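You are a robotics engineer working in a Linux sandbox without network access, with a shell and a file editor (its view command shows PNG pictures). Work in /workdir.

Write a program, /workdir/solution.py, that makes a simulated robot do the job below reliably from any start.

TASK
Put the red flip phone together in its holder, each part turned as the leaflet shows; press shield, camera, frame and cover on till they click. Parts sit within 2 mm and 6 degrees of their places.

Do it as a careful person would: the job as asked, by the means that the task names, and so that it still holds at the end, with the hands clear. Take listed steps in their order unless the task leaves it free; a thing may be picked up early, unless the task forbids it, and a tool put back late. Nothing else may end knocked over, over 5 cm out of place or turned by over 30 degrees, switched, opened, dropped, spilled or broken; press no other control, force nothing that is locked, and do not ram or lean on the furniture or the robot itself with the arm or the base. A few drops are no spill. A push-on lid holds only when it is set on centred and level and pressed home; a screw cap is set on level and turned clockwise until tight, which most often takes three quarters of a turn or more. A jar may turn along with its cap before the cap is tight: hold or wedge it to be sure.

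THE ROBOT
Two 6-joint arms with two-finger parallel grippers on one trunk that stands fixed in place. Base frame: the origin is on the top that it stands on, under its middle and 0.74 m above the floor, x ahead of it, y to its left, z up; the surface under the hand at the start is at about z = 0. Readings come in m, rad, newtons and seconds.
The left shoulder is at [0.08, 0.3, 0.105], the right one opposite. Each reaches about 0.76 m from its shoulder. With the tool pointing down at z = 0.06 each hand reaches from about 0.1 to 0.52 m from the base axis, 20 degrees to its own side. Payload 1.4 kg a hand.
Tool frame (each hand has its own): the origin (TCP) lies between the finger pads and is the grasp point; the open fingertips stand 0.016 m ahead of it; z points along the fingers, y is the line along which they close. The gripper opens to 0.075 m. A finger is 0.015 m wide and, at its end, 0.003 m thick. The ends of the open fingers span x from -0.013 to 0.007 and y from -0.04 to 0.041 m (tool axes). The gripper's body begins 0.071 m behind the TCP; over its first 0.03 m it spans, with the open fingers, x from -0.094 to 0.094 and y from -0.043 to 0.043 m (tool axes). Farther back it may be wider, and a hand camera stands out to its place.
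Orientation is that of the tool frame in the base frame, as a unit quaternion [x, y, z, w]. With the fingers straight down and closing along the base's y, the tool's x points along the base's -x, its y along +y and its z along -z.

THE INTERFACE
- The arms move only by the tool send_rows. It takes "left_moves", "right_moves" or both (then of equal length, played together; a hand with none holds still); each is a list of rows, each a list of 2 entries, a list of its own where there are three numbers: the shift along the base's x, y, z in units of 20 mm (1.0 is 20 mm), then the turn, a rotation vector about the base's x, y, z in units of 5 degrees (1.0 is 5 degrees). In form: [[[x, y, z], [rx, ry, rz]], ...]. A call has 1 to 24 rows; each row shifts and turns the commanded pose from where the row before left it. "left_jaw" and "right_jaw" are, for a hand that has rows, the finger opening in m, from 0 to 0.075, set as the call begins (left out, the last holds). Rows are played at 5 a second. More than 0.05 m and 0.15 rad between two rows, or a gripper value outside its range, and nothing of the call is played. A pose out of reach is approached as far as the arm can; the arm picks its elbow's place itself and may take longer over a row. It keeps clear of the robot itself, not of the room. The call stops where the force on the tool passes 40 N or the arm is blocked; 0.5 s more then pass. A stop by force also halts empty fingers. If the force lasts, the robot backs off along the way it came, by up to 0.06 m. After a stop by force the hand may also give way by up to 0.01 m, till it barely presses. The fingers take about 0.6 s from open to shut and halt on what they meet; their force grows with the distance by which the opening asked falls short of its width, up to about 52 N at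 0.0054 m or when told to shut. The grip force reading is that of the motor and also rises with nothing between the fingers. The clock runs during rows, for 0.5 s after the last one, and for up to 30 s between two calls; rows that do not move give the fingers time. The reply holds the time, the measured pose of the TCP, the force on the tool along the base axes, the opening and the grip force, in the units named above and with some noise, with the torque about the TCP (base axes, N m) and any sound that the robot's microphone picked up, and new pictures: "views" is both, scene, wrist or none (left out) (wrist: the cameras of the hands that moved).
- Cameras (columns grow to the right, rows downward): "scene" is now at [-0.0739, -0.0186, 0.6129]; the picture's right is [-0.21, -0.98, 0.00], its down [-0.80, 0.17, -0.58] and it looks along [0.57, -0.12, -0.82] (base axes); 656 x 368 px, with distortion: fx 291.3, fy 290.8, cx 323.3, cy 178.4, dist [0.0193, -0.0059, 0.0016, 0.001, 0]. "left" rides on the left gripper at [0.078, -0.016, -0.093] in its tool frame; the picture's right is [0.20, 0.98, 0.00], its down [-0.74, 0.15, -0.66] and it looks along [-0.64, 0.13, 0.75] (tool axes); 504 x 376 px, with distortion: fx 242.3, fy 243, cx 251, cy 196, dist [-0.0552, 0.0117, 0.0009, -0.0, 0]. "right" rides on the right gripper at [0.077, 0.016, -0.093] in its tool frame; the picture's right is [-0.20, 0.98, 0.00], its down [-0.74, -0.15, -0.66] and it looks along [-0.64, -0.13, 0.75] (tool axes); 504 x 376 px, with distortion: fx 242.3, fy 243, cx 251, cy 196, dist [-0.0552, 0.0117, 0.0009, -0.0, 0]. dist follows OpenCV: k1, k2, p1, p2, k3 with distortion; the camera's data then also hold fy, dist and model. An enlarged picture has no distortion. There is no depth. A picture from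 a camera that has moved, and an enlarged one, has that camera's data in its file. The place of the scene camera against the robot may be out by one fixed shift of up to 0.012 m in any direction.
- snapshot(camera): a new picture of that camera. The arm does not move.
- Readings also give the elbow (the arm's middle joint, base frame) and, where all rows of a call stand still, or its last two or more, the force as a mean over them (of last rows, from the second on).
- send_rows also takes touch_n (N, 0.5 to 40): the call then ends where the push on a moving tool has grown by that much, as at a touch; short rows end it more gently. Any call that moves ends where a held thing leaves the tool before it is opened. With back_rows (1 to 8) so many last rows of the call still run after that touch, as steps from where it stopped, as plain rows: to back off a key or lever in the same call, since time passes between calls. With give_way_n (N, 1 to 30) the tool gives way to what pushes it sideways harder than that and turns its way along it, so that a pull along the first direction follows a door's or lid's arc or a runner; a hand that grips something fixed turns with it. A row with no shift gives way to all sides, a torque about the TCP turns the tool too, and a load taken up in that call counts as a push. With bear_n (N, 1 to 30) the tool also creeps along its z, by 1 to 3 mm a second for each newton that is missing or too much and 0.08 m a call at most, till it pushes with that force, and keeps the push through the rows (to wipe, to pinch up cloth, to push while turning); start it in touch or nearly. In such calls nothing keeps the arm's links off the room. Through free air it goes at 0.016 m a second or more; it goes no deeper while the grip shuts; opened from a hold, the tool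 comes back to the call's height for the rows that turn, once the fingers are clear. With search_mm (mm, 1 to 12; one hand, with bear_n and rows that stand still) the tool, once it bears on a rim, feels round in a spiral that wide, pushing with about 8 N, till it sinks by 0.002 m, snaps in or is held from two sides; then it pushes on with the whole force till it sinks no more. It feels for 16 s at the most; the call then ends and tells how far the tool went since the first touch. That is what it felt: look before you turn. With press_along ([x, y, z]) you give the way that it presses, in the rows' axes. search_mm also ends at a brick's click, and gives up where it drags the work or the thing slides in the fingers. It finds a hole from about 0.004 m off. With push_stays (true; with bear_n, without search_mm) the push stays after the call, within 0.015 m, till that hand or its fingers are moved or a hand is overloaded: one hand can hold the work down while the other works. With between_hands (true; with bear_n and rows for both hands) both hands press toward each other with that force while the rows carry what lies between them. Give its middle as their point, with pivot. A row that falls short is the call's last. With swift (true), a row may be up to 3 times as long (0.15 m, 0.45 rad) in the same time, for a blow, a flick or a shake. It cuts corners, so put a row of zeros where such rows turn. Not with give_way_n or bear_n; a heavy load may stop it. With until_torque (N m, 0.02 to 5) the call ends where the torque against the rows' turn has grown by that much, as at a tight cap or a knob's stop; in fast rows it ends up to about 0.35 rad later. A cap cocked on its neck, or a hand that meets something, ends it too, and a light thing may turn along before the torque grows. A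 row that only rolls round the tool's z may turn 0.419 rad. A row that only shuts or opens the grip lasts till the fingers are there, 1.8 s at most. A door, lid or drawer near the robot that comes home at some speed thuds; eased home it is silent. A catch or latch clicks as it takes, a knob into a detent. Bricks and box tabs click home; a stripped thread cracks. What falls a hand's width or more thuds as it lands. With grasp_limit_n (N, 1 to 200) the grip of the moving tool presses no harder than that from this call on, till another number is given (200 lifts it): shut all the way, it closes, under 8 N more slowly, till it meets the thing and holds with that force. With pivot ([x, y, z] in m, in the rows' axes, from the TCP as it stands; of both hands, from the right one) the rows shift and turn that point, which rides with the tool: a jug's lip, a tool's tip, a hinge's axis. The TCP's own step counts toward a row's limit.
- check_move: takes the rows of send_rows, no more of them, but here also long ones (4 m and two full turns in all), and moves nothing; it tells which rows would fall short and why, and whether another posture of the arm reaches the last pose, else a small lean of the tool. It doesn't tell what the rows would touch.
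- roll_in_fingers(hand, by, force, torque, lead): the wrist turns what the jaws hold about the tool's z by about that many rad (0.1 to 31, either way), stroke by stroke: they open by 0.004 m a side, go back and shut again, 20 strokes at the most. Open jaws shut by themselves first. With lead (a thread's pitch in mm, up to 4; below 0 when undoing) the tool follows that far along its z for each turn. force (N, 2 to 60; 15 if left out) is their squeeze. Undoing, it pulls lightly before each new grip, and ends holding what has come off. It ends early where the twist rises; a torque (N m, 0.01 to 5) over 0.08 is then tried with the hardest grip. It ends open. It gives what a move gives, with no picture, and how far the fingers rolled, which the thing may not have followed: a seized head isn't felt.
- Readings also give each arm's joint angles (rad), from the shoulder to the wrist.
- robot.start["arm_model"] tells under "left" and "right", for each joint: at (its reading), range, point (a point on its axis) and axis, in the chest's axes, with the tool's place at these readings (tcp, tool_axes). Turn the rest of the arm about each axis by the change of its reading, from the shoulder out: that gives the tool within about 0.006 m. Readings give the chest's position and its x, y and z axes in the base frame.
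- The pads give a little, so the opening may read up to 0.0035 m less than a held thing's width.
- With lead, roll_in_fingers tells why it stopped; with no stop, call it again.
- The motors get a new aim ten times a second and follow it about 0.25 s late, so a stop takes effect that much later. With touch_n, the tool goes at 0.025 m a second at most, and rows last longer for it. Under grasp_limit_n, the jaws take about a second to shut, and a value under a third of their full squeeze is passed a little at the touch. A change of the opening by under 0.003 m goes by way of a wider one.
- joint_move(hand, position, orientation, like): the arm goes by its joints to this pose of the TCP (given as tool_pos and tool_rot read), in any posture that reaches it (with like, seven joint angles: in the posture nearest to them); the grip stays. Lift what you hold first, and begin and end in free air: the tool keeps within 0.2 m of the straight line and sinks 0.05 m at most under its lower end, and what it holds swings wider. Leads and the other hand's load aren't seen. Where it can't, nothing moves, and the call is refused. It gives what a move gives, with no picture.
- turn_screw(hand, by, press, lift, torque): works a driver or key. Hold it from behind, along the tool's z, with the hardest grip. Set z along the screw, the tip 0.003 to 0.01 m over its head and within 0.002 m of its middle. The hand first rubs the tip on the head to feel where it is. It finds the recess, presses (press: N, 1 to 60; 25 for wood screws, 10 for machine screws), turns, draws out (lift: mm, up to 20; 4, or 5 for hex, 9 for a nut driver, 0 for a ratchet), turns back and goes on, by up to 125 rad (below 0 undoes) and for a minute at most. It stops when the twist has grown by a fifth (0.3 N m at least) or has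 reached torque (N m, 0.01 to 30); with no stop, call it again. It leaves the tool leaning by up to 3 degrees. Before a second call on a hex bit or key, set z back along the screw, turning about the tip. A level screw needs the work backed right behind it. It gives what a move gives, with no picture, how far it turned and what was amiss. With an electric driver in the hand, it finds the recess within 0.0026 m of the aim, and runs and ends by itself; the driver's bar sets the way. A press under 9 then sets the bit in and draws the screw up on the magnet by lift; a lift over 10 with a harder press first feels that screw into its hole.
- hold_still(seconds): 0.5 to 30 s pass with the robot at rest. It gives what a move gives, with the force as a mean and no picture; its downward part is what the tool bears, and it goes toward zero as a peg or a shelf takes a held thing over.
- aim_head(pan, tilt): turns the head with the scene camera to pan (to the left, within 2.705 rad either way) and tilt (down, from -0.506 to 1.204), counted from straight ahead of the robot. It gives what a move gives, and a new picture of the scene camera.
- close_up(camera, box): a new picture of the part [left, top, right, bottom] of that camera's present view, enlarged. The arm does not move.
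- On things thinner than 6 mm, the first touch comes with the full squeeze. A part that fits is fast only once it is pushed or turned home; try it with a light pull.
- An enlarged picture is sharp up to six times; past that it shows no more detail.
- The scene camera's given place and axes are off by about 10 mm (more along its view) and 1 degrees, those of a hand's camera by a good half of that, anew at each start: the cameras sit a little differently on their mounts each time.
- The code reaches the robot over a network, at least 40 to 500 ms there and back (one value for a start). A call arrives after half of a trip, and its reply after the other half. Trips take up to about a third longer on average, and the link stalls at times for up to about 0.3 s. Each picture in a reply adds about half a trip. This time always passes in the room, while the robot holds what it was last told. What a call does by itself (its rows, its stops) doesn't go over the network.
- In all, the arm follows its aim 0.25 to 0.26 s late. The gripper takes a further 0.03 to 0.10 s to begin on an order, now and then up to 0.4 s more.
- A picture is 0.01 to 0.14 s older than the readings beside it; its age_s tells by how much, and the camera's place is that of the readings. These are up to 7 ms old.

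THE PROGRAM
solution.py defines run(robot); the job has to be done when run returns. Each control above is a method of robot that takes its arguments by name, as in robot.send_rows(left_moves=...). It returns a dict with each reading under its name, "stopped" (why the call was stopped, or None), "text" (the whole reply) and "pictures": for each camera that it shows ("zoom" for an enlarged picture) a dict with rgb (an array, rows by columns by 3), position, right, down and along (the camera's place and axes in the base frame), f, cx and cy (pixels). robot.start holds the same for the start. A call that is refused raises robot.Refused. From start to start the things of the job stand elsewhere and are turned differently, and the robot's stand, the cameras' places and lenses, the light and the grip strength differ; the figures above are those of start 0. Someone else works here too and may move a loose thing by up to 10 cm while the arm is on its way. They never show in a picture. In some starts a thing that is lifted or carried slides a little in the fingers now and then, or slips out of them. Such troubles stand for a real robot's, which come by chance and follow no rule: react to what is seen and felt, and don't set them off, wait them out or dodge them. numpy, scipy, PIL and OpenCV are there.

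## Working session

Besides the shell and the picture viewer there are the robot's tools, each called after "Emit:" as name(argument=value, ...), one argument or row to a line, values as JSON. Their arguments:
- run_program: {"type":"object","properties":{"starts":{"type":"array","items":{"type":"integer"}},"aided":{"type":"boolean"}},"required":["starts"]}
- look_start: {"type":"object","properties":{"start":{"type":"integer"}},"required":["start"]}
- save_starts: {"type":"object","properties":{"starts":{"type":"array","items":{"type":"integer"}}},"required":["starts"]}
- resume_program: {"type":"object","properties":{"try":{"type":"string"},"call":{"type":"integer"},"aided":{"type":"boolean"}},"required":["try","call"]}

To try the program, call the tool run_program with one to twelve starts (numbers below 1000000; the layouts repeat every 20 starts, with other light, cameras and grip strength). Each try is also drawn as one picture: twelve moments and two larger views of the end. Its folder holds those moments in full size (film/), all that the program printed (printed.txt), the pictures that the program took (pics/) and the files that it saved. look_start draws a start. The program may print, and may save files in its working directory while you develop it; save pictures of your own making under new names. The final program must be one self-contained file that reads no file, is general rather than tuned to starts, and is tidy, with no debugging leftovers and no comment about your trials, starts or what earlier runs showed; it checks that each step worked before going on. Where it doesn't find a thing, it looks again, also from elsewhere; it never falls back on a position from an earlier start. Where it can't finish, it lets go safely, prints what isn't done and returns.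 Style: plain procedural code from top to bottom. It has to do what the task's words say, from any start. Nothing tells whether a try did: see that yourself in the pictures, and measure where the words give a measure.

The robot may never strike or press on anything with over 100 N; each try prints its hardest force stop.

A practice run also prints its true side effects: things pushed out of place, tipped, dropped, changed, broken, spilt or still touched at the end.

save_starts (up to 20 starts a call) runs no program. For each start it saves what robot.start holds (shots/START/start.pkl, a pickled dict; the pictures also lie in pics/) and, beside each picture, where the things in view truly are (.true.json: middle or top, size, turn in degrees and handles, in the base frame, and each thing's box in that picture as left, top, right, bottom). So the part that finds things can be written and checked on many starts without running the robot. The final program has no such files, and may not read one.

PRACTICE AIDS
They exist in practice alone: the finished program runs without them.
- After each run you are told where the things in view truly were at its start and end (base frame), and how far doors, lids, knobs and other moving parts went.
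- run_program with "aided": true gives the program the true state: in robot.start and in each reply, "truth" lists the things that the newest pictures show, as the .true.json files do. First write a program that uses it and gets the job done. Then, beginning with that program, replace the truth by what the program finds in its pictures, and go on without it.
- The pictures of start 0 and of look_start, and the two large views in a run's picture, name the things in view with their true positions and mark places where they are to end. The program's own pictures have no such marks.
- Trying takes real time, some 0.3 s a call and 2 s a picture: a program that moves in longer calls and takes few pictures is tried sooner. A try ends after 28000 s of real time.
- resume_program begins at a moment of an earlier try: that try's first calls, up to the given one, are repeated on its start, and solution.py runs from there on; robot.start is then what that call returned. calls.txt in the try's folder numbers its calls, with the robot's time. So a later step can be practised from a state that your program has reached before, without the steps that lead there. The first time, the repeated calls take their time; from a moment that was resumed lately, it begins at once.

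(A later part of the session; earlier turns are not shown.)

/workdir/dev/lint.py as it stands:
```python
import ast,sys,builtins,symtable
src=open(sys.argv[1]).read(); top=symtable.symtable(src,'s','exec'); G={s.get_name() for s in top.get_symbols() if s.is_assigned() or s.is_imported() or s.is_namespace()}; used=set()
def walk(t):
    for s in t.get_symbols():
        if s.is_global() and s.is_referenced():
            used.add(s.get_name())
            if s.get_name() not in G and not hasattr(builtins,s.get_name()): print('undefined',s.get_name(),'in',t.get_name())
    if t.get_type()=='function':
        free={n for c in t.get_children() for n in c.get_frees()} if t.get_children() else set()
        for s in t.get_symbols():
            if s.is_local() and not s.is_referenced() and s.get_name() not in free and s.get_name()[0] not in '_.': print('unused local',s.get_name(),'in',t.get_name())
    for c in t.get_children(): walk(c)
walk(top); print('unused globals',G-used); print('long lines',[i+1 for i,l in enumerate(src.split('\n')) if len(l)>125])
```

```bash
cd /workdir; grep -v "   !\| raw " runs/050_start257/out.txt | cut -c1-100 | head -60; for p in "253 camera sim" "258 board shield" "255 frame ringer"; do set -- $p; echo "== $p"; sed -n "/done $2/,/done $3/p" runs/049_start$1/out.txt | grep -v "   !\| raw \| touch\| pick\| set " | cut -c1-100 | head -30; done
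```

```text
212 reseat 1.00 [0.00 0.00 0.00 | 0.00 0.00 0.00]
220 result 0.70 [0.40 -3.98 0.17 | -3.46 -0.75 2.25] 6.02
221 touch 9.00 [26.76 -23.07 -18.66 | 0.41 -14.03 0.47] Fz1 s0.70
223 touch 9.00 [2.10 -2.33 -2.03 | -0.70 -0.40 0.25] Fz1 s0.83
225 touch 1.50 [0.68 -1.44 -1.76 | -0.37 -0.03 0.37] Fz2 s0.85
225 nudge 0.00 [-5.11 11.96 0.00 | 0.00 0.00 0.00] Fz2 s0.85
234 slid 0.00 [0.23 3.52 0.11 | -1.82 -0.81 0.53] Fz5 s0.85
242 result 0.71 [-0.43 0.50 0.01 | 0.12 -0.27 0.16] 0.63
247 set 0.68 [0.87 1.24 30.61 | 4.57 1.34 3.65] 1.62 Fz-2 s0.84
250 set 0.67 [-0.77 -3.69 6.55 | -0.75 1.60 -1.22] 3.81 Fz1 s0.85
253 set 0.63 [-0.66 -1.45 12.35 | -0.72 0.47 -0.37] 1.48 Fz2 s0.84
256 set 0.65 [0.46 -0.34 0.67 | -0.38 0.53 -0.23] 0.48 Fz2 s0.83
259 set 0.64 [-0.93 -1.16 0.68 | -0.30 -0.37 -0.21] 1.18 Fz3 s0.87
262 set 0.63 [0.66 -0.06 0.60 | -0.42 0.19 -0.61] 0.72 Fz3 s0.83
265 set 0.64 [-1.12 -1.21 0.50 | -0.43 0.23 -0.70] 1.27 Fz3 s0.85
268 set 0.63 [0.72 0.02 0.44 | 0.06 0.30 0.40] 0.76 Fz4 s0.87
272 set 0.60 [-1.99 -0.07 1.73 | -0.50 -0.57 -1.91] 2.17 Fz6 s0.70
275 set 0.60 [-2.52 0.01 1.74 | 0.38 0.33 0.29] 2.55 Fz6 s0.70
278 set 0.62 [0.69 -0.21 0.37 | 0.06 0.70 1.50] 0.84 Fz6 s0.87
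287 result 0.86 [-0.67 -0.31 1.42 | -1.16 1.20 2.14] 0.88
288 touch 9.00 [1.38 -7.40 -10.75 | -7.09 -7.16 -2.46] Fz2 s0.86
290 touch 9.00 [0.80 0.72 0.71 | -0.28 -0.77 0.23] Fz2 s0.84
292 touch 1.50 [-0.31 0.36 -0.61 | -0.67 -0.41 0.32] Fz2 s0.86
295 press 1.00 [-1.31 -0.19 4.18 | 2.38 -16.47 -0.49] Fz4 s0.86
302 result 0.94 [1.01 1.05 2.09 | -0.32 0.71 1.23] 1.17
303 touch 9.00 [1.79 -4.79 -12.10 | -6.73 -7.25 -2.57] Fz1 s0.94
305 touch 9.00 [2.99 0.36 2.56 | -0.57 -1.02 0.01] Fz2 s0.86
307 touch 1.50 [0.15 0.34 -0.97 | -0.42 -0.49 0.30] Fz1 s0.87
315 press 1.00 [-0.43 0.11 3.09 | 2.73 -16.86 -0.65] Fz10 s0.87
322 result 0.98 [-0.39 -0.05 0.20 | -0.88 1.03 1.88] 0.58
322 == done camera wall 789 cpu 18 sim 492.9
323 PRINT Not fitted: sim, frame, ringer, battery, cover
== 253 camera sim
371 == done camera wall 967 cpu 66 sim 556.9
374 on rest 1.00 [0.04 -0.01 0.00 | 0.00 -0.00 0.05] 0.91
374 on rest 1.00 [0.06 0.00 0.00 | 0.00 -0.00 0.06] 0.91
374 grasp right 0.00 [-4.00 0.00 -3.00 | 0.00 -4.00 0.00]
384 shut 14.70 [-5.78 -0.96 -4.46 | -0.02 -3.96 -0.04] -3.00 Fz0 s0.93
436 result 0.99 [0.05 5.64 1.15 | 8.09 1.14 -1.73] 6.07
443 nudge 0.00 [3.29 -12.58 0.00 | 0.00 0.00 0.00] Fz2 s0.82
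447 slid 0.00 [3.00 -2.26 -0.38 | 1.97 0.36 -0.13] Fz3 s0.82
455 result 0.96 [0.56 3.31 0.97 | 6.65 1.18 -1.67] 3.71
460 nudge 0.00 [4.87 -15.24 0.00 | 0.00 0.00 0.00] Fz2 s0.80
467 slid 0.00 [6.63 -10.21 -0.98 | 0.70 -0.10 -0.03] Fz5 s0.80
475 result 0.96 [0.60 3.04 0.89 | 6.66 0.91 -1.60] 3.43
482 nudge 0.00 [4.65 -18.42 0.00 | 0.00 0.00 0.00] Fz3 s0.80
487 slid 0.00 [6.29 -11.12 -0.46 | 1.42 -0.33 -0.30] Fz4 s0.80
495 result 0.96 [0.59 2.81 0.89 | 6.57 1.04 -1.50] 3.17
504 nudge 0.00 [6.08 -21.14 0.00 | 0.00 0.00 0.00] Fz2 s0.79
509 slid 0.00 [7.27 -12.82 -0.36 | 1.45 -0.23 -0.52] Fz3 s0.79
517 result 0.96 [0.58 2.65 0.87 | 6.42 1.07 -1.35] 2.98
520 alone 0.93 [346.31 32.22 23.86 | 7.03 -0.75 -1.57]
521 closer 0.93 [346.20 32.24 23.94 | 7.03 -0.55 -1.61]
521 grasp left 0.00 [-4.00 0.00 -3.00 | 0.00 -3.55 0.00]
532 bias 1.20 [-1.76 -0.53 2.24 | 0.00 0.00 0.00] Fz9 s0.94
543 shut 9.90 [-3.48 -4.44 -0.81 | -1.23 -3.21 0.59] -0.23 Fz2 s0.93
543 PRINT sim: the fingers have not shut on the sim
552 result 1.00 [0.39 -0.36 0.00 | 0.53 1.34 -0.35] 0.44
552 == done sim wall 1453 cpu 88 sim 850.0
== 258 board shield
189 == done board wall 541 cpu 45 sim 325.9
191 on rest 1.00 [-0.03 -0.05 0.00 | 0.00 -0.00 -0.16] 1.00
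191 on rest 1.00 [-0.11 -0.16 0.00 | 0.00 -0.00 -0.03] 1.00
191 grasp left 0.00 [-4.00 0.00 -0.80 | 0.00 -10.00 0.00]
201 shut 18.50 [-1.71 -2.23 3.29 | -0.29 -10.28 0.16] 2.70 Fz1 s0.94
201 PRINT shield: the fingers have not shut on the shield
207 on rest 1.00 [-0.04 -0.02 -0.00 | 0.00 0.00 -0.05] 1.00
207 on rest 1.00 [-0.14 -0.06 -0.00 | 0.00 0.00 -0.00] 1.00
207 grasp right 1.00 [-4.00 0.00 -2.00 | 0.00 -10.00 0.00]
217 shut 22.00 [-3.74 0.95 -2.17 | 0.20 -10.15 -0.19] -0.29 Fz4 s0.94
245 result 0.93 [-0.18 -0.15 1.18 | 0.01 0.18 -0.64] 0.31
252 press 1.00 [-0.01 0.15 3.11 | 0.10 -14.62 -0.72] Fz4 s0.77
259 result 0.98 [-0.12 -0.00 0.03 | -0.10 0.40 -0.67] 0.26
259 == done shield wall 725 cpu 57 sim 459.0
== 255 frame ringer
439 == done frame wall 1140 cpu 87 sim 683.0
442 on rest 1.00 [-0.03 0.03 0.00 | 0.00 -0.00 -0.00] 0.79
442 on rest 1.00 [0.06 0.23 0.00 | 0.00 -0.00 0.00] 0.78
442 grasp right 0.00 [-2.50 0.00 -0.80 | 0.00 -22.00 0.00]
450 shut 18.90 [-2.81 -0.86 -1.98 | 0.16 -22.07 -0.21] -1.99 Fz0 s0.98
510 PRINT ringer: the arm fell short
512 PRINT ringer: the arm fell short
540 result 0.87 [-1.93 -0.33 2.10 | 0.02 13.31 -0.00] 1.93
547 nudge 0.00 [13.00 -0.02 0.00 | 0.00 0.00 0.00] Fz2 s0.80
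558 slid 0.00 [6.73 1.46 -3.22 | 0.50 0.58 0.44] Fz7 s0.80
566 result 0.86 [0.77 -0.15 -0.49 | -0.21 0.07 -0.00] 0.77
566 == done ringer wall 1474 cpu 102 sim 858.8
```

```bash
cd /workdir && ./final.sh && python3 dev/lint.py solution.py; wc -l solution.py; cat final.sh
```

```text
unused local z in line
unused local tone in line
unused local side in line
unused local dx in line
unused local dy in line
unused local z in outline
unused local tone in outline
unused local side in outline
unused local step in outline
unused local x in circle
unused local y in circle
unused local radius in circle
unused local z in circle
unused local tone in circle
unused local side in circle
unused local length in make_thing
unused local width in make_thing
unused local height in make_thing
unused local layer in fit
unused local side in look
unused local left in survey
unused local top in survey
unused local height in spot
unused local turns in spot
unused local guess in sight
unused local turns in sight
unused local deviation in track
unused local job in waiting
unused local T in look_around
unused local length in slants
unused local width in slants
unused globals {'run'}
long lines []
1619 solution.py
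#!/bin/sh
cat src/*.py | grep -v -E '^\s*note\(|# note$' | sed -e :a -e '/^\n*$/{$d;N;ba' -e '}' > ${1:-solution.py}
```

```bash
cd /workdir && cat src/70_work.py
```

```text
# ---------------------------------------------------------------- the parts, in the leaflet's order
# base, seat: what a part sits on, and where. grip: x and z of the fingertips on it. squeeze: in N.
# Heights over the seat: rim, where the fingertips have to stop; lip, where the part lands if it is off.
# press: x of the place where it is pressed, for a part that clicks.

PARTS = {
    "housing": dict(base="holder", seat=pose(0, 0, 10), grip=(-3, 3), squeeze=25, rim=0, lip=2),
    "key mat": dict(base="housing", seat=pose(-14, 0, 7.5), grip=(-4, -1.5), squeeze=10, rim=8.2, lip=4),
    "board": dict(base="housing", seat=pose(0, 0, 11.5), grip=(-4, -3.2), squeeze=10, rim=1.5, lip=1.5),
    "shield": dict(base="board", seat=pose(22, 6, 1), grip=(-4, -0.8), squeeze=12, rim=0, lip=1.4, press=-1),
    "camera": dict(base="board", seat=pose(40, -13, 1.6), grip=(-3.2, 0.4), squeeze=12, rim=1.4, lip=1.4, press=-1),
    "sim": dict(base="board", seat=pose(-31, 0, 1), grip=(-4, -3), squeeze=5, rim=2.1, lip=2.1),
    "frame": dict(base="housing", seat=pose(0, 0, 11.15), grip=(0, 2.5), squeeze=25, rim=0, lip=1.85, press=10),
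    "ringer": dict(base="frame", seat=pose(35.05, 9.57, 5.1), grip=(-2.5, -0.8), squeeze=12, rim=3.9, lip=3.9),
    "battery": dict(base="frame", seat=pose(-20.15, 0, 2.3), grip=(-4, 0.5), squeeze=15, rim=6.6, lip=6.6),
    "cover": dict(base="frame", seat=pose(0, 0, 6.55), grip=(-4, -1.2), squeeze=15, rim=0, lip=2.4, press=0),
}
AIMS = {"camera": pose(0.7, -0.1), "ringer": pose(0, -0.15), "cover": pose(-0.45)}  # how a held part seems off its seat
FAIR_SHARE = 0.62  # of the phone's edges agree with a picture if all its parts are in place
CARRY = 56  # height of the fingertips between places
MOST_LEAN = 38  # degrees by which the fingers may lean with the gripper's body clear of the table
STANCES = (270, 360), (200, 250), (120, 520)  # where the hands wait while the scene camera looks
GRID = np.stack(np.broadcast_arrays(np.arange(60, 520, 4)[:, None], np.arange(-480, 480, 4), 0), -1)  # on the table


def seat_of(job, name):
    """A part's place in the holder's axes."""
    return job["seated"][PARTS[name]["base"]] @ PARTS[name]["seat"]


def lodge(job, name, T):
    """Notes a part as seated at a pose in the holder's axes, as far as the play of its seat allows."""
    play = 0.15 if "press" in PARTS[name] else 0.6
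    limit = play * np.array([1, 1, 0, 0, 0, 2.4 / SHAPES[name]["size"][0]])
    seat = seat_of(job, name)
    job["seated"][name] = seat @ from_twist(np.clip(to_twist(inv(seat) @ T), -limit, limit))


def latched(arm, name):
    return "press" in PARTS[name] and clicked(arm)


def forget_sounds(job):
    for arm in job["arms"]:
        job["popped"] |= "pop" in arm["sounds"]
        arm["sounds"] = []


def at_height(T, height):
    return shifted(T, (0, 0, height - T[2, 3]))


def flat(T):
    return pose(*T[:3, 3], yaw_of(T))


def is_large(thing):
    """Whether one picture of the thing tells how far off it is and how it is tilted."""
    return max(thing["size"]) > 40


def yaw_play(name):
    """By how many degrees a fit may turn a part: the round ringer keeps whatever turn it has."""
    return 0.01 if name == "ringer" else 6


def chance_share(name):
    """The share of a part's edges that may agree with something else by chance."""
    return {"housing": 0.4, "frame": 0.4, "ringer": 0.42, "camera": 0.6, "sim": 0.55, "battery": 0.56}.get(name, 0.5)


def on_table(T):
    """Whether a pose is at a height at which a part can lie."""
    return -10 < T[2, 3] < 42


def on_leaflet(job, T):
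    """Whether a place is on the leaflet behind the holder, whose pictures look like the parts."""
    x, y, _ = (T - job["holder"])[:3, 3]
    return x > 150 and abs(y) < 270


def turns_for(name, limit):
    return [0] if name == "ringer" else range(-limit, limit + 1, 3)


def gap(name, off):
    """By how much the worst corner of a part is off to a side, with the part's pose in the axes of its seat."""
    corners = SHAPES[name]["corners"][::2] * (name != "ringer")
    return np.abs(apply(off, corners) - corners)[:, :2].max()


# ---------------------------------------------------------------- choosing an arm


def grasp_of(name, lean, turn):
    """The hand's pose in a part's axes."""
    x, z = PARTS[name]["grip"]
    return pose(yaw=turn) @ pose(x, 0, z, 0, -lean)


def reaches(arm, hand):
    return arm["side"] * hand[1, 3] > -170 and all(joints_for(arm, at_height(hand, z))[1] > 7.5 for z in (5, 45))


def choose_grasp(arms, name, places, turn=0):
    """The arm that holds a part most easily at all these poses, and its grasp; or None."""
    choices = []
    for arm in arms:
        for lean in range(4, MOST_LEAN + 1, 2):
            grasp = grasp_of(name, lean, turn)
            if all(reaches(arm, flat(T) @ grasp) for T in places):
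                choices.append((lean - arm["side"] * places[0][1, 3] / 15, arm, grasp))
                break
    return min(choices, key=lambda choice: choice[0])[1:] if choices else None


def plan_grasp(job, arms, name, T):
    """An arm and a grasp that take a part to its seat, else such as can at least move it; or None."""
    return (choose_grasp(arms, name, [T, job["holder"] @ seat_of(job, name)])
            or choose_grasp(arms, name, [T], 180) or choose_grasp(arms, name, [T]))


def extents(name, grasp):
    """A part's length along the fingers' ends, and its width between them."""
    length, width, _ = SHAPES[name]["size"]
    return (length, width) if abs(grasp[1, 1]) > 0.7 else (width, length)


def grasps_for(job, arm, name, T):
    """An arm's grasps for a lying part, in the order in which to try them: across it and along it, then off its middle.

    Where the part lies on a slant, the jaws had better close along a level line, and the fingers stay upright.
    """
    plans = [plan_grasp(job, [arm], name, T)]
    if SHAPES[name]["size"][0] < 68:
        plans.append(choose_grasp([arm], name, [T], 90) or choose_grasp([arm], name, [T], -90))
    ways = [plan[1] for plan in plans if plan][::-1 if abs(T[2, 1]) > abs(T[2, 0]) + 0.25 else 1]
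    grasps = []
    for aside in (0, -1, 1, -0.5, 0.5):
        for way in ways:
            along = flat(way)[:3, 0]
            shift = aside * max(extents(name, way)[0] / 2 - 7, 4) - 3.5 * abs(aside)
            grasps.append(shifted(way, shift * along) @ pose(pitch=np.degrees(np.arcsin(T[2, :3] @ along))))
    return grasps


def opening_for(job, name, ground, grasp, misses):
    """The opening with which to go round a part: narrow where it may lie close to something else."""
    roomy = is_large(ground) and not job["trail"] and misses < 2
    slope = abs((job["places"][name] @ grasp)[2, 1])
    return extents(name, grasp)[1] + ((18, 10) if roomy else (9, 4.5))[misses % 2] + 2 * slope * SHAPES[name]["size"][2]


def park(arm, stance=STANCES[0]):
    if np.linalg.norm(step_between(arm["hand"], parking(arm, *stance))[:3]) > 20:
        rise(arm, CARRY)
        travel(arm, parking(arm, *stance))


def call_arm(job, arm):
    job["arm"] = arm
    for other in job["arms"]:
        if other is not arm:
            park(other)
    rise(arm, CARRY)


# ---------------------------------------------------------------- fetching a part


def waiting(job, rest):
    """The parts that belong on a rest and are not yet in the phone, with their poses on it."""
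    return {name: pose(0, y, REST_HEIGHT) for name, y in RESTS[rest].items() if name not in job["seated"]}


def spot_holder(job, view):
    """Seeks the empty holder in a survey. Its size there tells how far the scene camera's given place is off."""
    thing = SHAPES["holder"]
    yellow_block = dict(thing, edges=thing["edges"][thing["edges"][:, 6] == YELLOW[0]])
    _, T = max((spot(view, thing, height)[0] for height in (-20, 5, 30)), key=lambda hit: hit[0])
    T, share, _ = sight(view, thing, T, [-2, 0, 2])
    note("holder", share, T)
    if share > 0.55:
        T = search(view, yellow_block, flat(T), 3, [0, 180], 0.8)[0][1]
        ray = (T - view["camera"])[:3, 3]
        job["scene_shift"] = -ray * T[2, 3] / ray[2]
        job["holder"] = shifted(T, job["scene_shift"])


def look_around(job, stance):
    """Surveys the work place, and notes where the rests hold their parts."""
    for arm in job["arms"]:
        park(arm, stance)
    view = survey(job["robot"])
    if job["holder"] is None:
        spot_holder(job, view)
    job["survey"] = dict(view, camera=shifted(view["camera"], job["scene_shift"]))
    for rest in RESTS:
        if waiting(job, rest):
            score, T = spot(job["survey"], laden(rest, waiting(job, rest)), 0)[0]
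            note("rest", score, T)
            if score > 0.5:
                job["places"].update({name: T @ place for name, place in waiting(job, rest).items()})


def find_holder(job):
    """Finds the holder in a survey, and then with each hand's camera."""
    thing = SHAPES["holder"]
    for stance in STANCES:
        job["holder"] = None
        look_around(job, stance)
        if job["holder"] is None:
            continue
        for arm in job["arms"]:
            call_arm(job, arm)
            travel(arm, job["holder"] @ pose(10, 0, CARRY + 10))
            T, share, _ = sight(look(arm, thing, job["holder"], 45), thing, job["holder"], range(-8, 9, 2))
            note("holder " + arm["name"], share, T)
            if share > 0.5:
                arm["holder"] = level(arm, T)
        if all("holder" in arm for arm in job["arms"]):
            return
    raise Mishap("the holder is nowhere to be seen")


def leads(job, name):
    """Poses at which a part may lie.

    First where it was last known to be, unless grasps there keep failing; then where new surveys show its like,
    and along the way on which it was lost.
    """
    last = job["places"].get(name)
    known = [] if last is None else [at_height(last, np.clip(last[2, 3], 0, 30))]
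    doubted = job["misses"] % 8 == 6
    yield from known * (not doubted)
    for stance in STANCES:
        look_around(job, stance)
        hits = [hit for hit in spot(job["survey"], SHAPES[name], 6) if not on_leaflet(job, hit[1])]
        for score, T in hits[:2]:
            note("lead", score, T)
            if score > max(0.5, hits[0][0] - 0.1):
                yield T if last is None else same_way(name, T, last)
        yield from (job["trail"] + known * doubted) * (stance == STANCES[0])


def same_way(name, T, before):
    """Of the poses in which a symmetric part looks alike, the one that is turned least from before."""
    period = {"shield": 180, "camera": 90, "ringer": 1}.get(name, 360)
    return T @ pose(yaw=period * round(wrap(yaw_of(before) - yaw_of(T)) / period))


def on_its_rest(job, view, name, guess):
    """A part's pose, and the laden rest in the part's axes, if the view shows it lying there; else None.

    The rest is fitted with the part at its usual place; also without it, if it is small and may have been shifted.
    """
    found, best = None, 0
    for rest in RESTS:
        parts = waiting(job, rest)
        others = {other: T for other, T in parts.items() if other != name}
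        for load in ([parts] if is_large(SHAPES[name]) else [parts, others]) * (name in parts):
            place = sight(view, laden(rest, load, parts[name]), guess, range(-6, 7, 2))[0]
            under = place @ inv(parts[name])
            outline_share = fit([view], SHAPES[rest], under, spread(0.1, 0.1, 0.1, 0.1), 0.7)[1]
            T, share, _ = track([view], SHAPES[name], place, spread(3, 0.003, 0.003, yaw_play(name)), turns_for(name, 12))
            note("on rest", share, inv(place) @ T, outline_share)
            if outline_share > 0.25 and share > 0.78 and tilt_of(T) < MOST_SKEW and share + outline_share > best + 0.15:
                found, best = (T, laden(rest, {**others, name: inv(under) @ T}, inv(under) @ T)), share + outline_share
    return found


def slants(thing):
    """Ways in which a dropped thing may lean on something."""
    length, width, _ = thing["size"]
    return [slant for sign in (1, -1)
            for slant in (pose(pitch=sign * min(1700 / length, 40)), pose(roll=sign * min(1400 / width, 40)))]


def recognise(job, arm, name, guess):
    """Looks for a part under the hand. Gives its pose and its ground: the thing to steer by, None if it is not there."""
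    thing = SHAPES[name]
    view = look(arm, thing, guess, 45)
    found = None if job["trail"] else on_its_rest(job, view, name, guess)
    if found:
        return level(arm, found[0]), found[1]
    guesses = [guess] + [flat(guess) @ slant for slant in slants(thing) if job["trail"] and name != "camera"]
    turns = turns_for(name, 18 if is_large(thing) and not job["trail"] else 84)
    T, share, _ = max((sight(view, thing, T, turns) for T in guesses), key=lambda result: result[1])
    note("alone", share, T)
    if share > 0.4:
        T, share, _ = track([look(arm, thing, T, 9)], thing, T, spread(5, 5, 10, yaw_play(name)), turns_for(name, 3))
        note("closer", share, T)
    return same_way(name, T, guess), thing if share > chance_share(name) + 0.17 and on_table(T) else None


def find_part(job, name):
    """Brings a hand over a part. Gives its arm, a grasp and the part's ground."""
    for guess in leads(job, name):
        plan = plan_grasp(job, job["arms"], name, guess)
        if plan:
            arm, grasp = plan
            call_arm(job, arm)
            travel(arm, at_height(flat(guess) @ grasp, CARRY), opening=75)
            T, ground = recognise(job, arm, name, guess)
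            if ground:
                job["places"][name] = T
                return arm, grasp, ground
    raise Mishap(f"the {name} is not to be found within reach")


def in_socket(job, name, off):
    """As find_part, for a part that was just seen at a pose off its seat: the phone is its ground."""
    arm, origin = job["arm"], seat_of(job, name) @ pose(*off[:3, 3])
    job["places"][name] = arm["holder"] @ origin
    return arm, grasp_of(name, 20, 0), rebased(assembly(job, name, off), origin)


def fetch(job, name, off):
    """Finds a part and picks it up. After misses it takes hold lower, with another opening, and elsewhere."""
    askew = name == "camera" and off is not None and max(tilt_of(off), abs(yaw_of(off))) < 20 and job["misses"] < 4
    arm, grasp, ground = in_socket(job, name, off) if askew else find_part(job, name)
    T, misses = job["places"][name], job["misses"]
    if name == "board" and job["trail"] and misses > 1 and job["drags"] < 3:
        job["misses"], job["drags"] = 0, job["drags"] + 1
        return drag_board(job, arm)
    job["misses"] += 1
    grasps = grasps_for(job, arm, name, T) or [grasp]
    grasp = shifted(grasps[misses // 2 % len(grasps)], (0, 0, -1.2 * (misses % 2)))
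    note("grasp " + arm["name"], misses, grasp)
    if abs(yaw_of(inv(arm["hand"]) @ T @ grasp)) > 25:
        travel(arm, at_height(T @ grasp, CARRY))
        job["places"][name] = sight(look(arm, ground, T, 45), ground, T, turns_for(name, 6))[0]
< truncated lines 334-529 >
...p.add(SHAPES[name]["size"], [2, 2, 1])
        parts.append((make_thing(size, [np.zeros((0, 11))], [box(0, 0, *size)]), seat_of(job, name) @ off))
    return piled(SHAPES["holder"], parts)


def see_phone(job, arm, name, off=None):
    """Measures the holder against the hand and the seated parts against the holder. Gives the pose of a part's seat.

    That part is in the hand, or lies at a pose off its seat.
    """
    rigid, results = assembly(job, name, off), []
    loose = dict(rigid, play=[0.3] + [0.08] * (len(job["seated"]) - 1))
    for margin in (10, 30):
        view = look(arm, SHAPES["holder"], arm["holder"], margin)
        if off is None:
            view = without(view, SHAPES[name], arm["hand"] @ job["held"])
        if results:
            T = sight(view, rigid, arm["holder"], range(-8, 9, 2))[0]
        else:
            T = track([view], rigid, arm["holder"], spread(5, 5, 1, 2))[0]
        results.append(fit([view], loose, T, spread(5, 5, 1, 2), 1.4))
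        if results[-1][1] > FAIR_SHARE:
            break
    T, share, slides = max(results, key=lambda result: result[1])
    if share < 0.4:
        raise Mishap("the holder is not in sight")
    slides = [pose(x, y, 0, np.degrees(turn)) for x, y, turn in slides]
    arm["holder"], job["amiss"] = level(arm, T) @ slides[0], share < FAIR_SHARE and PARTS[name]["base"] == "board"
    for other, slide in zip(PARTS, slides[1:]):
        lodge(job, other, inv(slides[0]) @ slide @ job["seated"][other])
    return arm["holder"] @ seat_of(job, name)


def set_in(job, arm, name):
    """Carries the held part over its seat, lowers it again and again till it has landed true, and lets go."""
    part, mark = PARTS[name], AIMS.get(name, np.eye(4))
    call_arm(job, arm)
    travel(arm, at_height(arm["holder"] @ seat_of(job, name) @ inv(job["held"]), CARRY), pace=GENTLE)
    home = 0.4 if "press" in part else part["lip"] - 1.1
    landings = pushes = 0
    for tries in range(32):
        see_held(job, arm, name)
        seat = see_phone(job, arm, name) @ mark
        if reseat_board(job, job["arms"][arm["side"] > 0]):
            return
        off = inv(seat) @ arm["hand"] @ job["held"]
        tips = apply(inv(job["held"]), [[x, y * arm["opening"] / 2, 0] for x in (0, 14) for y in (-1, 1)])
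        lowest = max(part["rim"] - tips[:, 2].min(), 0)
        height, error = off[2, 3], gap(name, off)
        note("set", lowest, off, error, arm=arm)
        sunk = height < part["lip"] - 1.1 and error < 1.2
        true = lowest - 2.3 < height < max(lowest, part["lip"]) + 0.8 and error < 0.3 + 0.025 * landings
        may_sink = lowest < part["lip"] - 1.2 and pushes < 3
        if latched(arm, name) or (height < home and error < 1.2) or ((true or sunk) and not may_sink):
            return let_go(job, arm, name)
        if may_sink and (sunk or height < part["lip"] + 1.5 and error < 0.55):
            gone = bear_down(arm, 15, 9) if "press" in part else bear_down(arm, TOUCH, 4)
            pushes += 1
            off = inv(see_phone(job, arm, name) @ mark) @ arm["hand"] @ job["held"]
            note("pushed", gone, off, gap(name, off), arm=arm)
            if latched(arm, name) or off[2, 3] < home and gap(name, off) < 1.2:
                return let_go(job, arm, name)
            settle(arm, upward(gone))
            continue
        aim = inv(seat) @ within_reach(arm, seat @ inv(job["held"])) @ job["held"]
        aim[:3, 3] = 0
        if tilt_of(aim) > 9 or tilt_of(job["held"]) > MOST_LEAN + 4:
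            raise Mishap(f"the {name} has swung too far in the fingers")
        near = tries > 0 and error < 3 and tilt_of(inv(aim) @ off) < 1.5 + 0.2 * tries and height < 18
        landings += near
        correct(arm, step_between(arm["hand"], seat @ at_height(aim, lowest - 1.2 if near else 13) @ inv(job["held"])))
    raise Mishap(f"the {name} does not come to its seat")


def inspect(job, arm, name):
    """Looks at a part in the phone from two sides. Gives its pose in the axes of its seat, or None."""
    thing, views = SHAPES[name], []
    for yaw in (-60, 0):
        travel(arm, at_height(arm["holder"] @ seat_of(job, name) @ pose(yaw=arm["side"] * yaw), CARRY), opening=75)
        try:
            view = look(arm, thing, see_phone(job, arm, name, np.eye(4)), 12)
        except Mishap:
            return None
        holder = fit([view], assembly(job, name, np.eye(4)), arm["holder"], spread(0.2, 0.2, 0.05, 0.05), 1)[0]
        views.append(dict(view, camera=inv(holder @ seat_of(job, name)) @ view["camera"]))
    off, share, _ = track(views, thing, np.eye(4), spread(5, 5, 8, yaw_play(name)), turns_for(name, 12))
    note("result", share, off, gap(name, off))
    return off if share > chance_share(name) else None


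def touch_down(job, arm, name, off, where, opening=1):
    """Brings the fingertips to just over a part in the phone, at this x and y on it."""
    point = apply(off, [*where[:2], SHAPES[name]["size"][2]])
    seat = arm["holder"] @ seat_of(job, name)
    send(arm, [STILL] * 2, opening)
    height, tolerance = 9, 2.5 if is_large(SHAPES[name]) else 1.2
    for tries in range(12):
        goal = shifted(within_reach(arm, seat @ pose(*point + [0, 0, 25], 0, -15)), (0, 0, height - 25))
        error = step_between(arm["hand"], goal)
        note("touch", height, error, arm=arm)
        aside = np.abs(error[:2]).max()
        if height < 9 and aside < tolerance + 0.1 * tries and (error[2] > -2.5 or arm["push"] > TOUCH):
            return
        if height == 9 and aside < 3 and error[2] > -6:
            height, error = 1.5, error + upward(-7.5)
        correct(arm, error)
        seat = see_phone(job, arm, name, off)
    raise Mishap(f"the fingertips do not get onto the {name}")


def nudge(job, arm, name, off, tries):
    """Slides a part that has caught on a rim toward its seat, with a light touch on its raised edge or its worse end.

    The soft arm has to be led by some mm more than the part is to move. The frame is touched astride its window.
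    """
    size, clicks = np.array(SHAPES[name]["size"]), "press" in PARTS[name]
    if tilt_of(off) > 2.5 and not clicks:
        uphill = off[2, :2] * size[:2] / np.linalg.norm(off[2, :2] * size[:2])
        where = uphill * (size[:2] / 2 + (-1.5 if name == "sim" else 3 - 2 * (tries % 2))) + [3 * min(uphill[0], 0), 0]
        way = -uphill * (13 + 3 * tries)
    else:
        ends = np.array([[-0.2, 0, 0], [0.2, 0, 0]]) * size[0] * is_large(SHAPES[name])
        where = max(ends, key=lambda end: abs(apply(off, end)[1]))
        way = (where - apply(off, where))[:2]
        way += (6 + 2.5 * tries if clicks else 12 + 5 * tries) * np.clip(2 * way, -1, 1)
    touch_down(job, arm, name, off, where, 39 if name == "frame" else 1)
    note("nudge", 0, np.r_[way, 0, 0, 0, 0], arm=arm)
    if not clicks:
        bear_down(arm, TOUCH - 1, 10)
    before = arm["hand"]  # note
    look(arm, SHAPES[name], arm["holder"] @ seat_of(job, name), 12)  # note
    send(arm, [STILL] * 4 + straight(np.r_[arm["holder"][:3, :2] @ way, 0, 0, 0], 1.5), bear_n=3, press_along=[0, 0, -1])
    note("slid", 0, step_between(before, arm["hand"]), arm=arm)
    look(arm, SHAPES[name], arm["holder"] @ seat_of(job, name), 12)  # note
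    rise(arm, CARRY)


def press(job, arm, name, off, tries):
    """Presses a part till it clicks: a small one gently at first, a long one on till it is down at both ends."""
    touch_down(job, arm, name, off, (PARTS[name]["press"], 0))
    force = 20 if is_large(SHAPES[name]) else min(13 + 2 * tries, 20)
    bear_down(arm, 10 if clicked(arm) else force, 28)
    if is_large(SHAPES[name]):
        bear_down(arm, 24, 24)
    note("press", clicked(arm), inv(arm["holder"] @ seat_of(job, name)) @ arm["hand"], arm=arm)
    rise(arm, CARRY + 10)


def bed_in(job, arm, name):
    """Gets a part that lies in the phone fully into its seat, if it can. Gives what it last saw of it, as inspect does.

    A click may go unheard, so a part also counts as latched if it stays down after a full press.
    The camera would latch askew as well, so it is never slid, and is pressed only if it lies square.
    """
    part, thing = PARTS[name], SHAPES[name]
    nudges, pressed = 0, False
    for tries in range(10):
        off = inspect(job, arm, name)
        if reseat_board(job, arm) or off is None:
            off = inspect(job, arm, name)
        if off is None:
            break
        job["places"][name] = arm["holder"] @ seat_of(job, name) @ off
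        highest = apply(off, thing["corners"][::2])[:, 2].max()
        near = gap(name, off) < (2.5 if is_large(thing) else 1.6)
        down = near and -1.2 < highest < np.clip(0.6 * part["lip"], 1.1, 1.7) + 0.08 * min(tries, 5)
        if "press" in part:
            down &= off[2, 3] < 0.6 + 0.25 * clicked(arm) and (pressed or clicked(arm) and not is_large(thing))
        if down:
            lodge(job, name, seat_of(job, name) @ off)
            return off
        pressed = "press" in part and near and not pressed
        if name == "camera":
            pressed = pressed and abs(yaw_of(off)) < 3.3 or near and (clicked(arm) or off[2, 3] < 0.5)
        if pressed:
            press(job, arm, name, off, tries)
        elif name != "camera" and gap(name, off) < 7 and nudges < 4:
            nudge(job, arm, name, off, nudges)
            nudges += 1
        else:
            return off
    return None


def reseat_board(job, arm):
    """Beds the board in anew with a free hand, if the last look at the phone suggests that it has been pulled askew.

    Tells whether that was tried.
    """
    if not job["amiss"] or job["doubts"] >= 5:
        return False
    busy, riders = job["arm"], [name for name in PARTS if name in job["seated"] and "board" in (name, PARTS[name]["base"])]
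    job["amiss"], job["offers"], job["doubts"] = False, 1, job["doubts"] + 1
    note("reseat", job["doubts"], np.eye(4))
    try:
        for name in riders:
            del job["seated"][name]
        rise(busy, CARRY)
        call_arm(job, arm)
        bed_in(job, arm, "board")
    finally:
        job["arm"] = busy
        for name in riders:
            job["seated"].setdefault(name, seat_of(job, name))
    return True


def press_again(job, arm, name):
    """After a pop, presses the latched parts anew that lie open beside or under the part just fitted."""
    for other, part in PARTS.items():
        if other == name:
            break
        if "press" in part and name != "cover" and PARTS[name]["base"] in (other, part["base"]):
            forget_sounds(job)
            press(job, arm, other, np.eye(4), 1)
    forget_sounds(job)
    job["popped"] = False


# ---------------------------------------------------------------- the job


def advance(job, name):
    """Takes the next step with a part, going by where it is now."""
    arm, held = job["arm"], job["held"]
    seat = job["holder"] @ seat_of(job, name)
    if name in job["seated"]:
        press_again(job, arm, name)
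    elif held is None:
        at_seat = name in job["places"] and np.linalg.norm((job["places"][name] - seat)[:2, 3]) < 45
        off = bed_in(job, arm, name) if at_seat else None
        if name not in job["seated"]:
            fetch(job, name, off)
    elif abs(yaw_of(held)) < 45 and tilt_of(held) < MOST_LEAN + 4 and job["offers"] < 3:
        job["offers"] += 1
        set_in(job, arm, name)
    else:
        put_down(job, arm, name)


def note_loss(job, name):
    """If the part has left the fingers, it lies under the hand or somewhere along the way that the hand came."""
    arm = job["arm"]
    if job["held"] is not None and not holds(job, arm):
        here = at_height(flat(arm["hand"] @ job["held"]), 10)
        back = to_twist(inv(here) @ flat(job["places"][name]))
        count = int(np.linalg.norm(back[:2]) / 55 + 0.7)
        job["trail"] = [here @ from_twist(back * (k + 1) / count) for k in range(count)] + [here]
        job["places"][name], job["held"] = here, None


def recover(job, name):
    """After a mishap: notes whether the part is still held, and gets the hand clear."""
    arm = job["arm"]
    send(arm, [STILL] * 2)
    note_loss(job, name)
    if job["held"] is None and arm["opening"] > 3:
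        send(arm, [STILL] * 2, max(arm["opening"], job["width"]) + 6)
    rise(arm, CARRY)


def fit_part(job, name):
    job["misses"], job["trail"], upsets = 0, [], 0
    for _ in range(40):
        try:
            (recover if upsets else advance)(job, name)
            upsets = 0
        except (Mishap, job["robot"].Refused) as trouble:
            print(f"{name}: {trouble}")
            upsets = (upsets + 1) % 3
        if name in job["seated"] and not upsets:
            forget_sounds(job)
            if not job["popped"]:
                return
    raise Mishap(f"the {name} could not be fitted")


def make_job(robot):
    """What is known of the work.

    places: where loose parts lie. seated: poses in the holder's axes. held: the held part's pose in the hand's axes.
    misses, drags: failed grasps and pulls at the present part. offers: tries to set it in since it was grasped.
    width: its width between the fingers. trail: where it has been since it was lifted.
    amiss: whether the open board looked out of place. doubts: how often it has been seen to for that.
    """
    arms = [make_arm(robot, name) for name in ("left", "right")]
    return {"robot": robot, "arms": arms, "arm": arms[0], "places": {}, "seated": {"holder": np.eye(4)}, "held": None,
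            "holder": None, "scene_shift": np.zeros(3), "misses": 0, "offers": 0, "trail": [], "shunned": [],
            "width": 0, "drags": 0, "popped": False, "amiss": False, "doubts": 0}


def prepare(job):
    for _ in range(3):
        try:
            for arm in job["arms"]:
                find_fingertips(arm)
            return find_holder(job)
        except (Mishap, job["robot"].Refused) as trouble:
            print(trouble)
    raise Mishap("the work place could not be made out")


def clear_hands(job, name):
    """Lays down what is still held, and takes both hands out of the way."""
    for attempt in range(4):
        try:
            if job["held"] is not None and attempt < 2:
                put_down(job, job["arm"], name)
            elif job["held"] is not None:
                bear_down(job["arm"], TOUCH + 2, 70)
                let_go(job, job["arm"], name)
            for arm in job["arms"]:
                park(arm)
            return
        except (Mishap, job["robot"].Refused) as trouble:
            print(trouble)


def run(robot):
    job, name = make_job(robot), None
    try:
        prepare(job)
        for name in PARTS:
            fit_part(job, name)
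    except (Mishap, robot.Refused) as trouble:
        print(trouble)
    clear_hands(job, name)
    undone = [name for name in PARTS if name not in job["seated"]]
    print("Not fitted: " + ", ".join(undone) if undone else "The phone is put together.")
```

```bash
cd /workdir && cp solution.py tmp/final_c.py && cp -r src tmp/src_ctx11 && python3 -c "
import ast;ast.parse(open('solution.py').read())" && grep -n "note" solution.py | head
```

```text
981:    """Surveys the work place, and notes where the rests hold their parts."""
1531:def note_loss(job, name):
1543:    """After a mishap: notes whether the part is still held, and gets the hand clear."""
1546:    note_loss(job, name)
```

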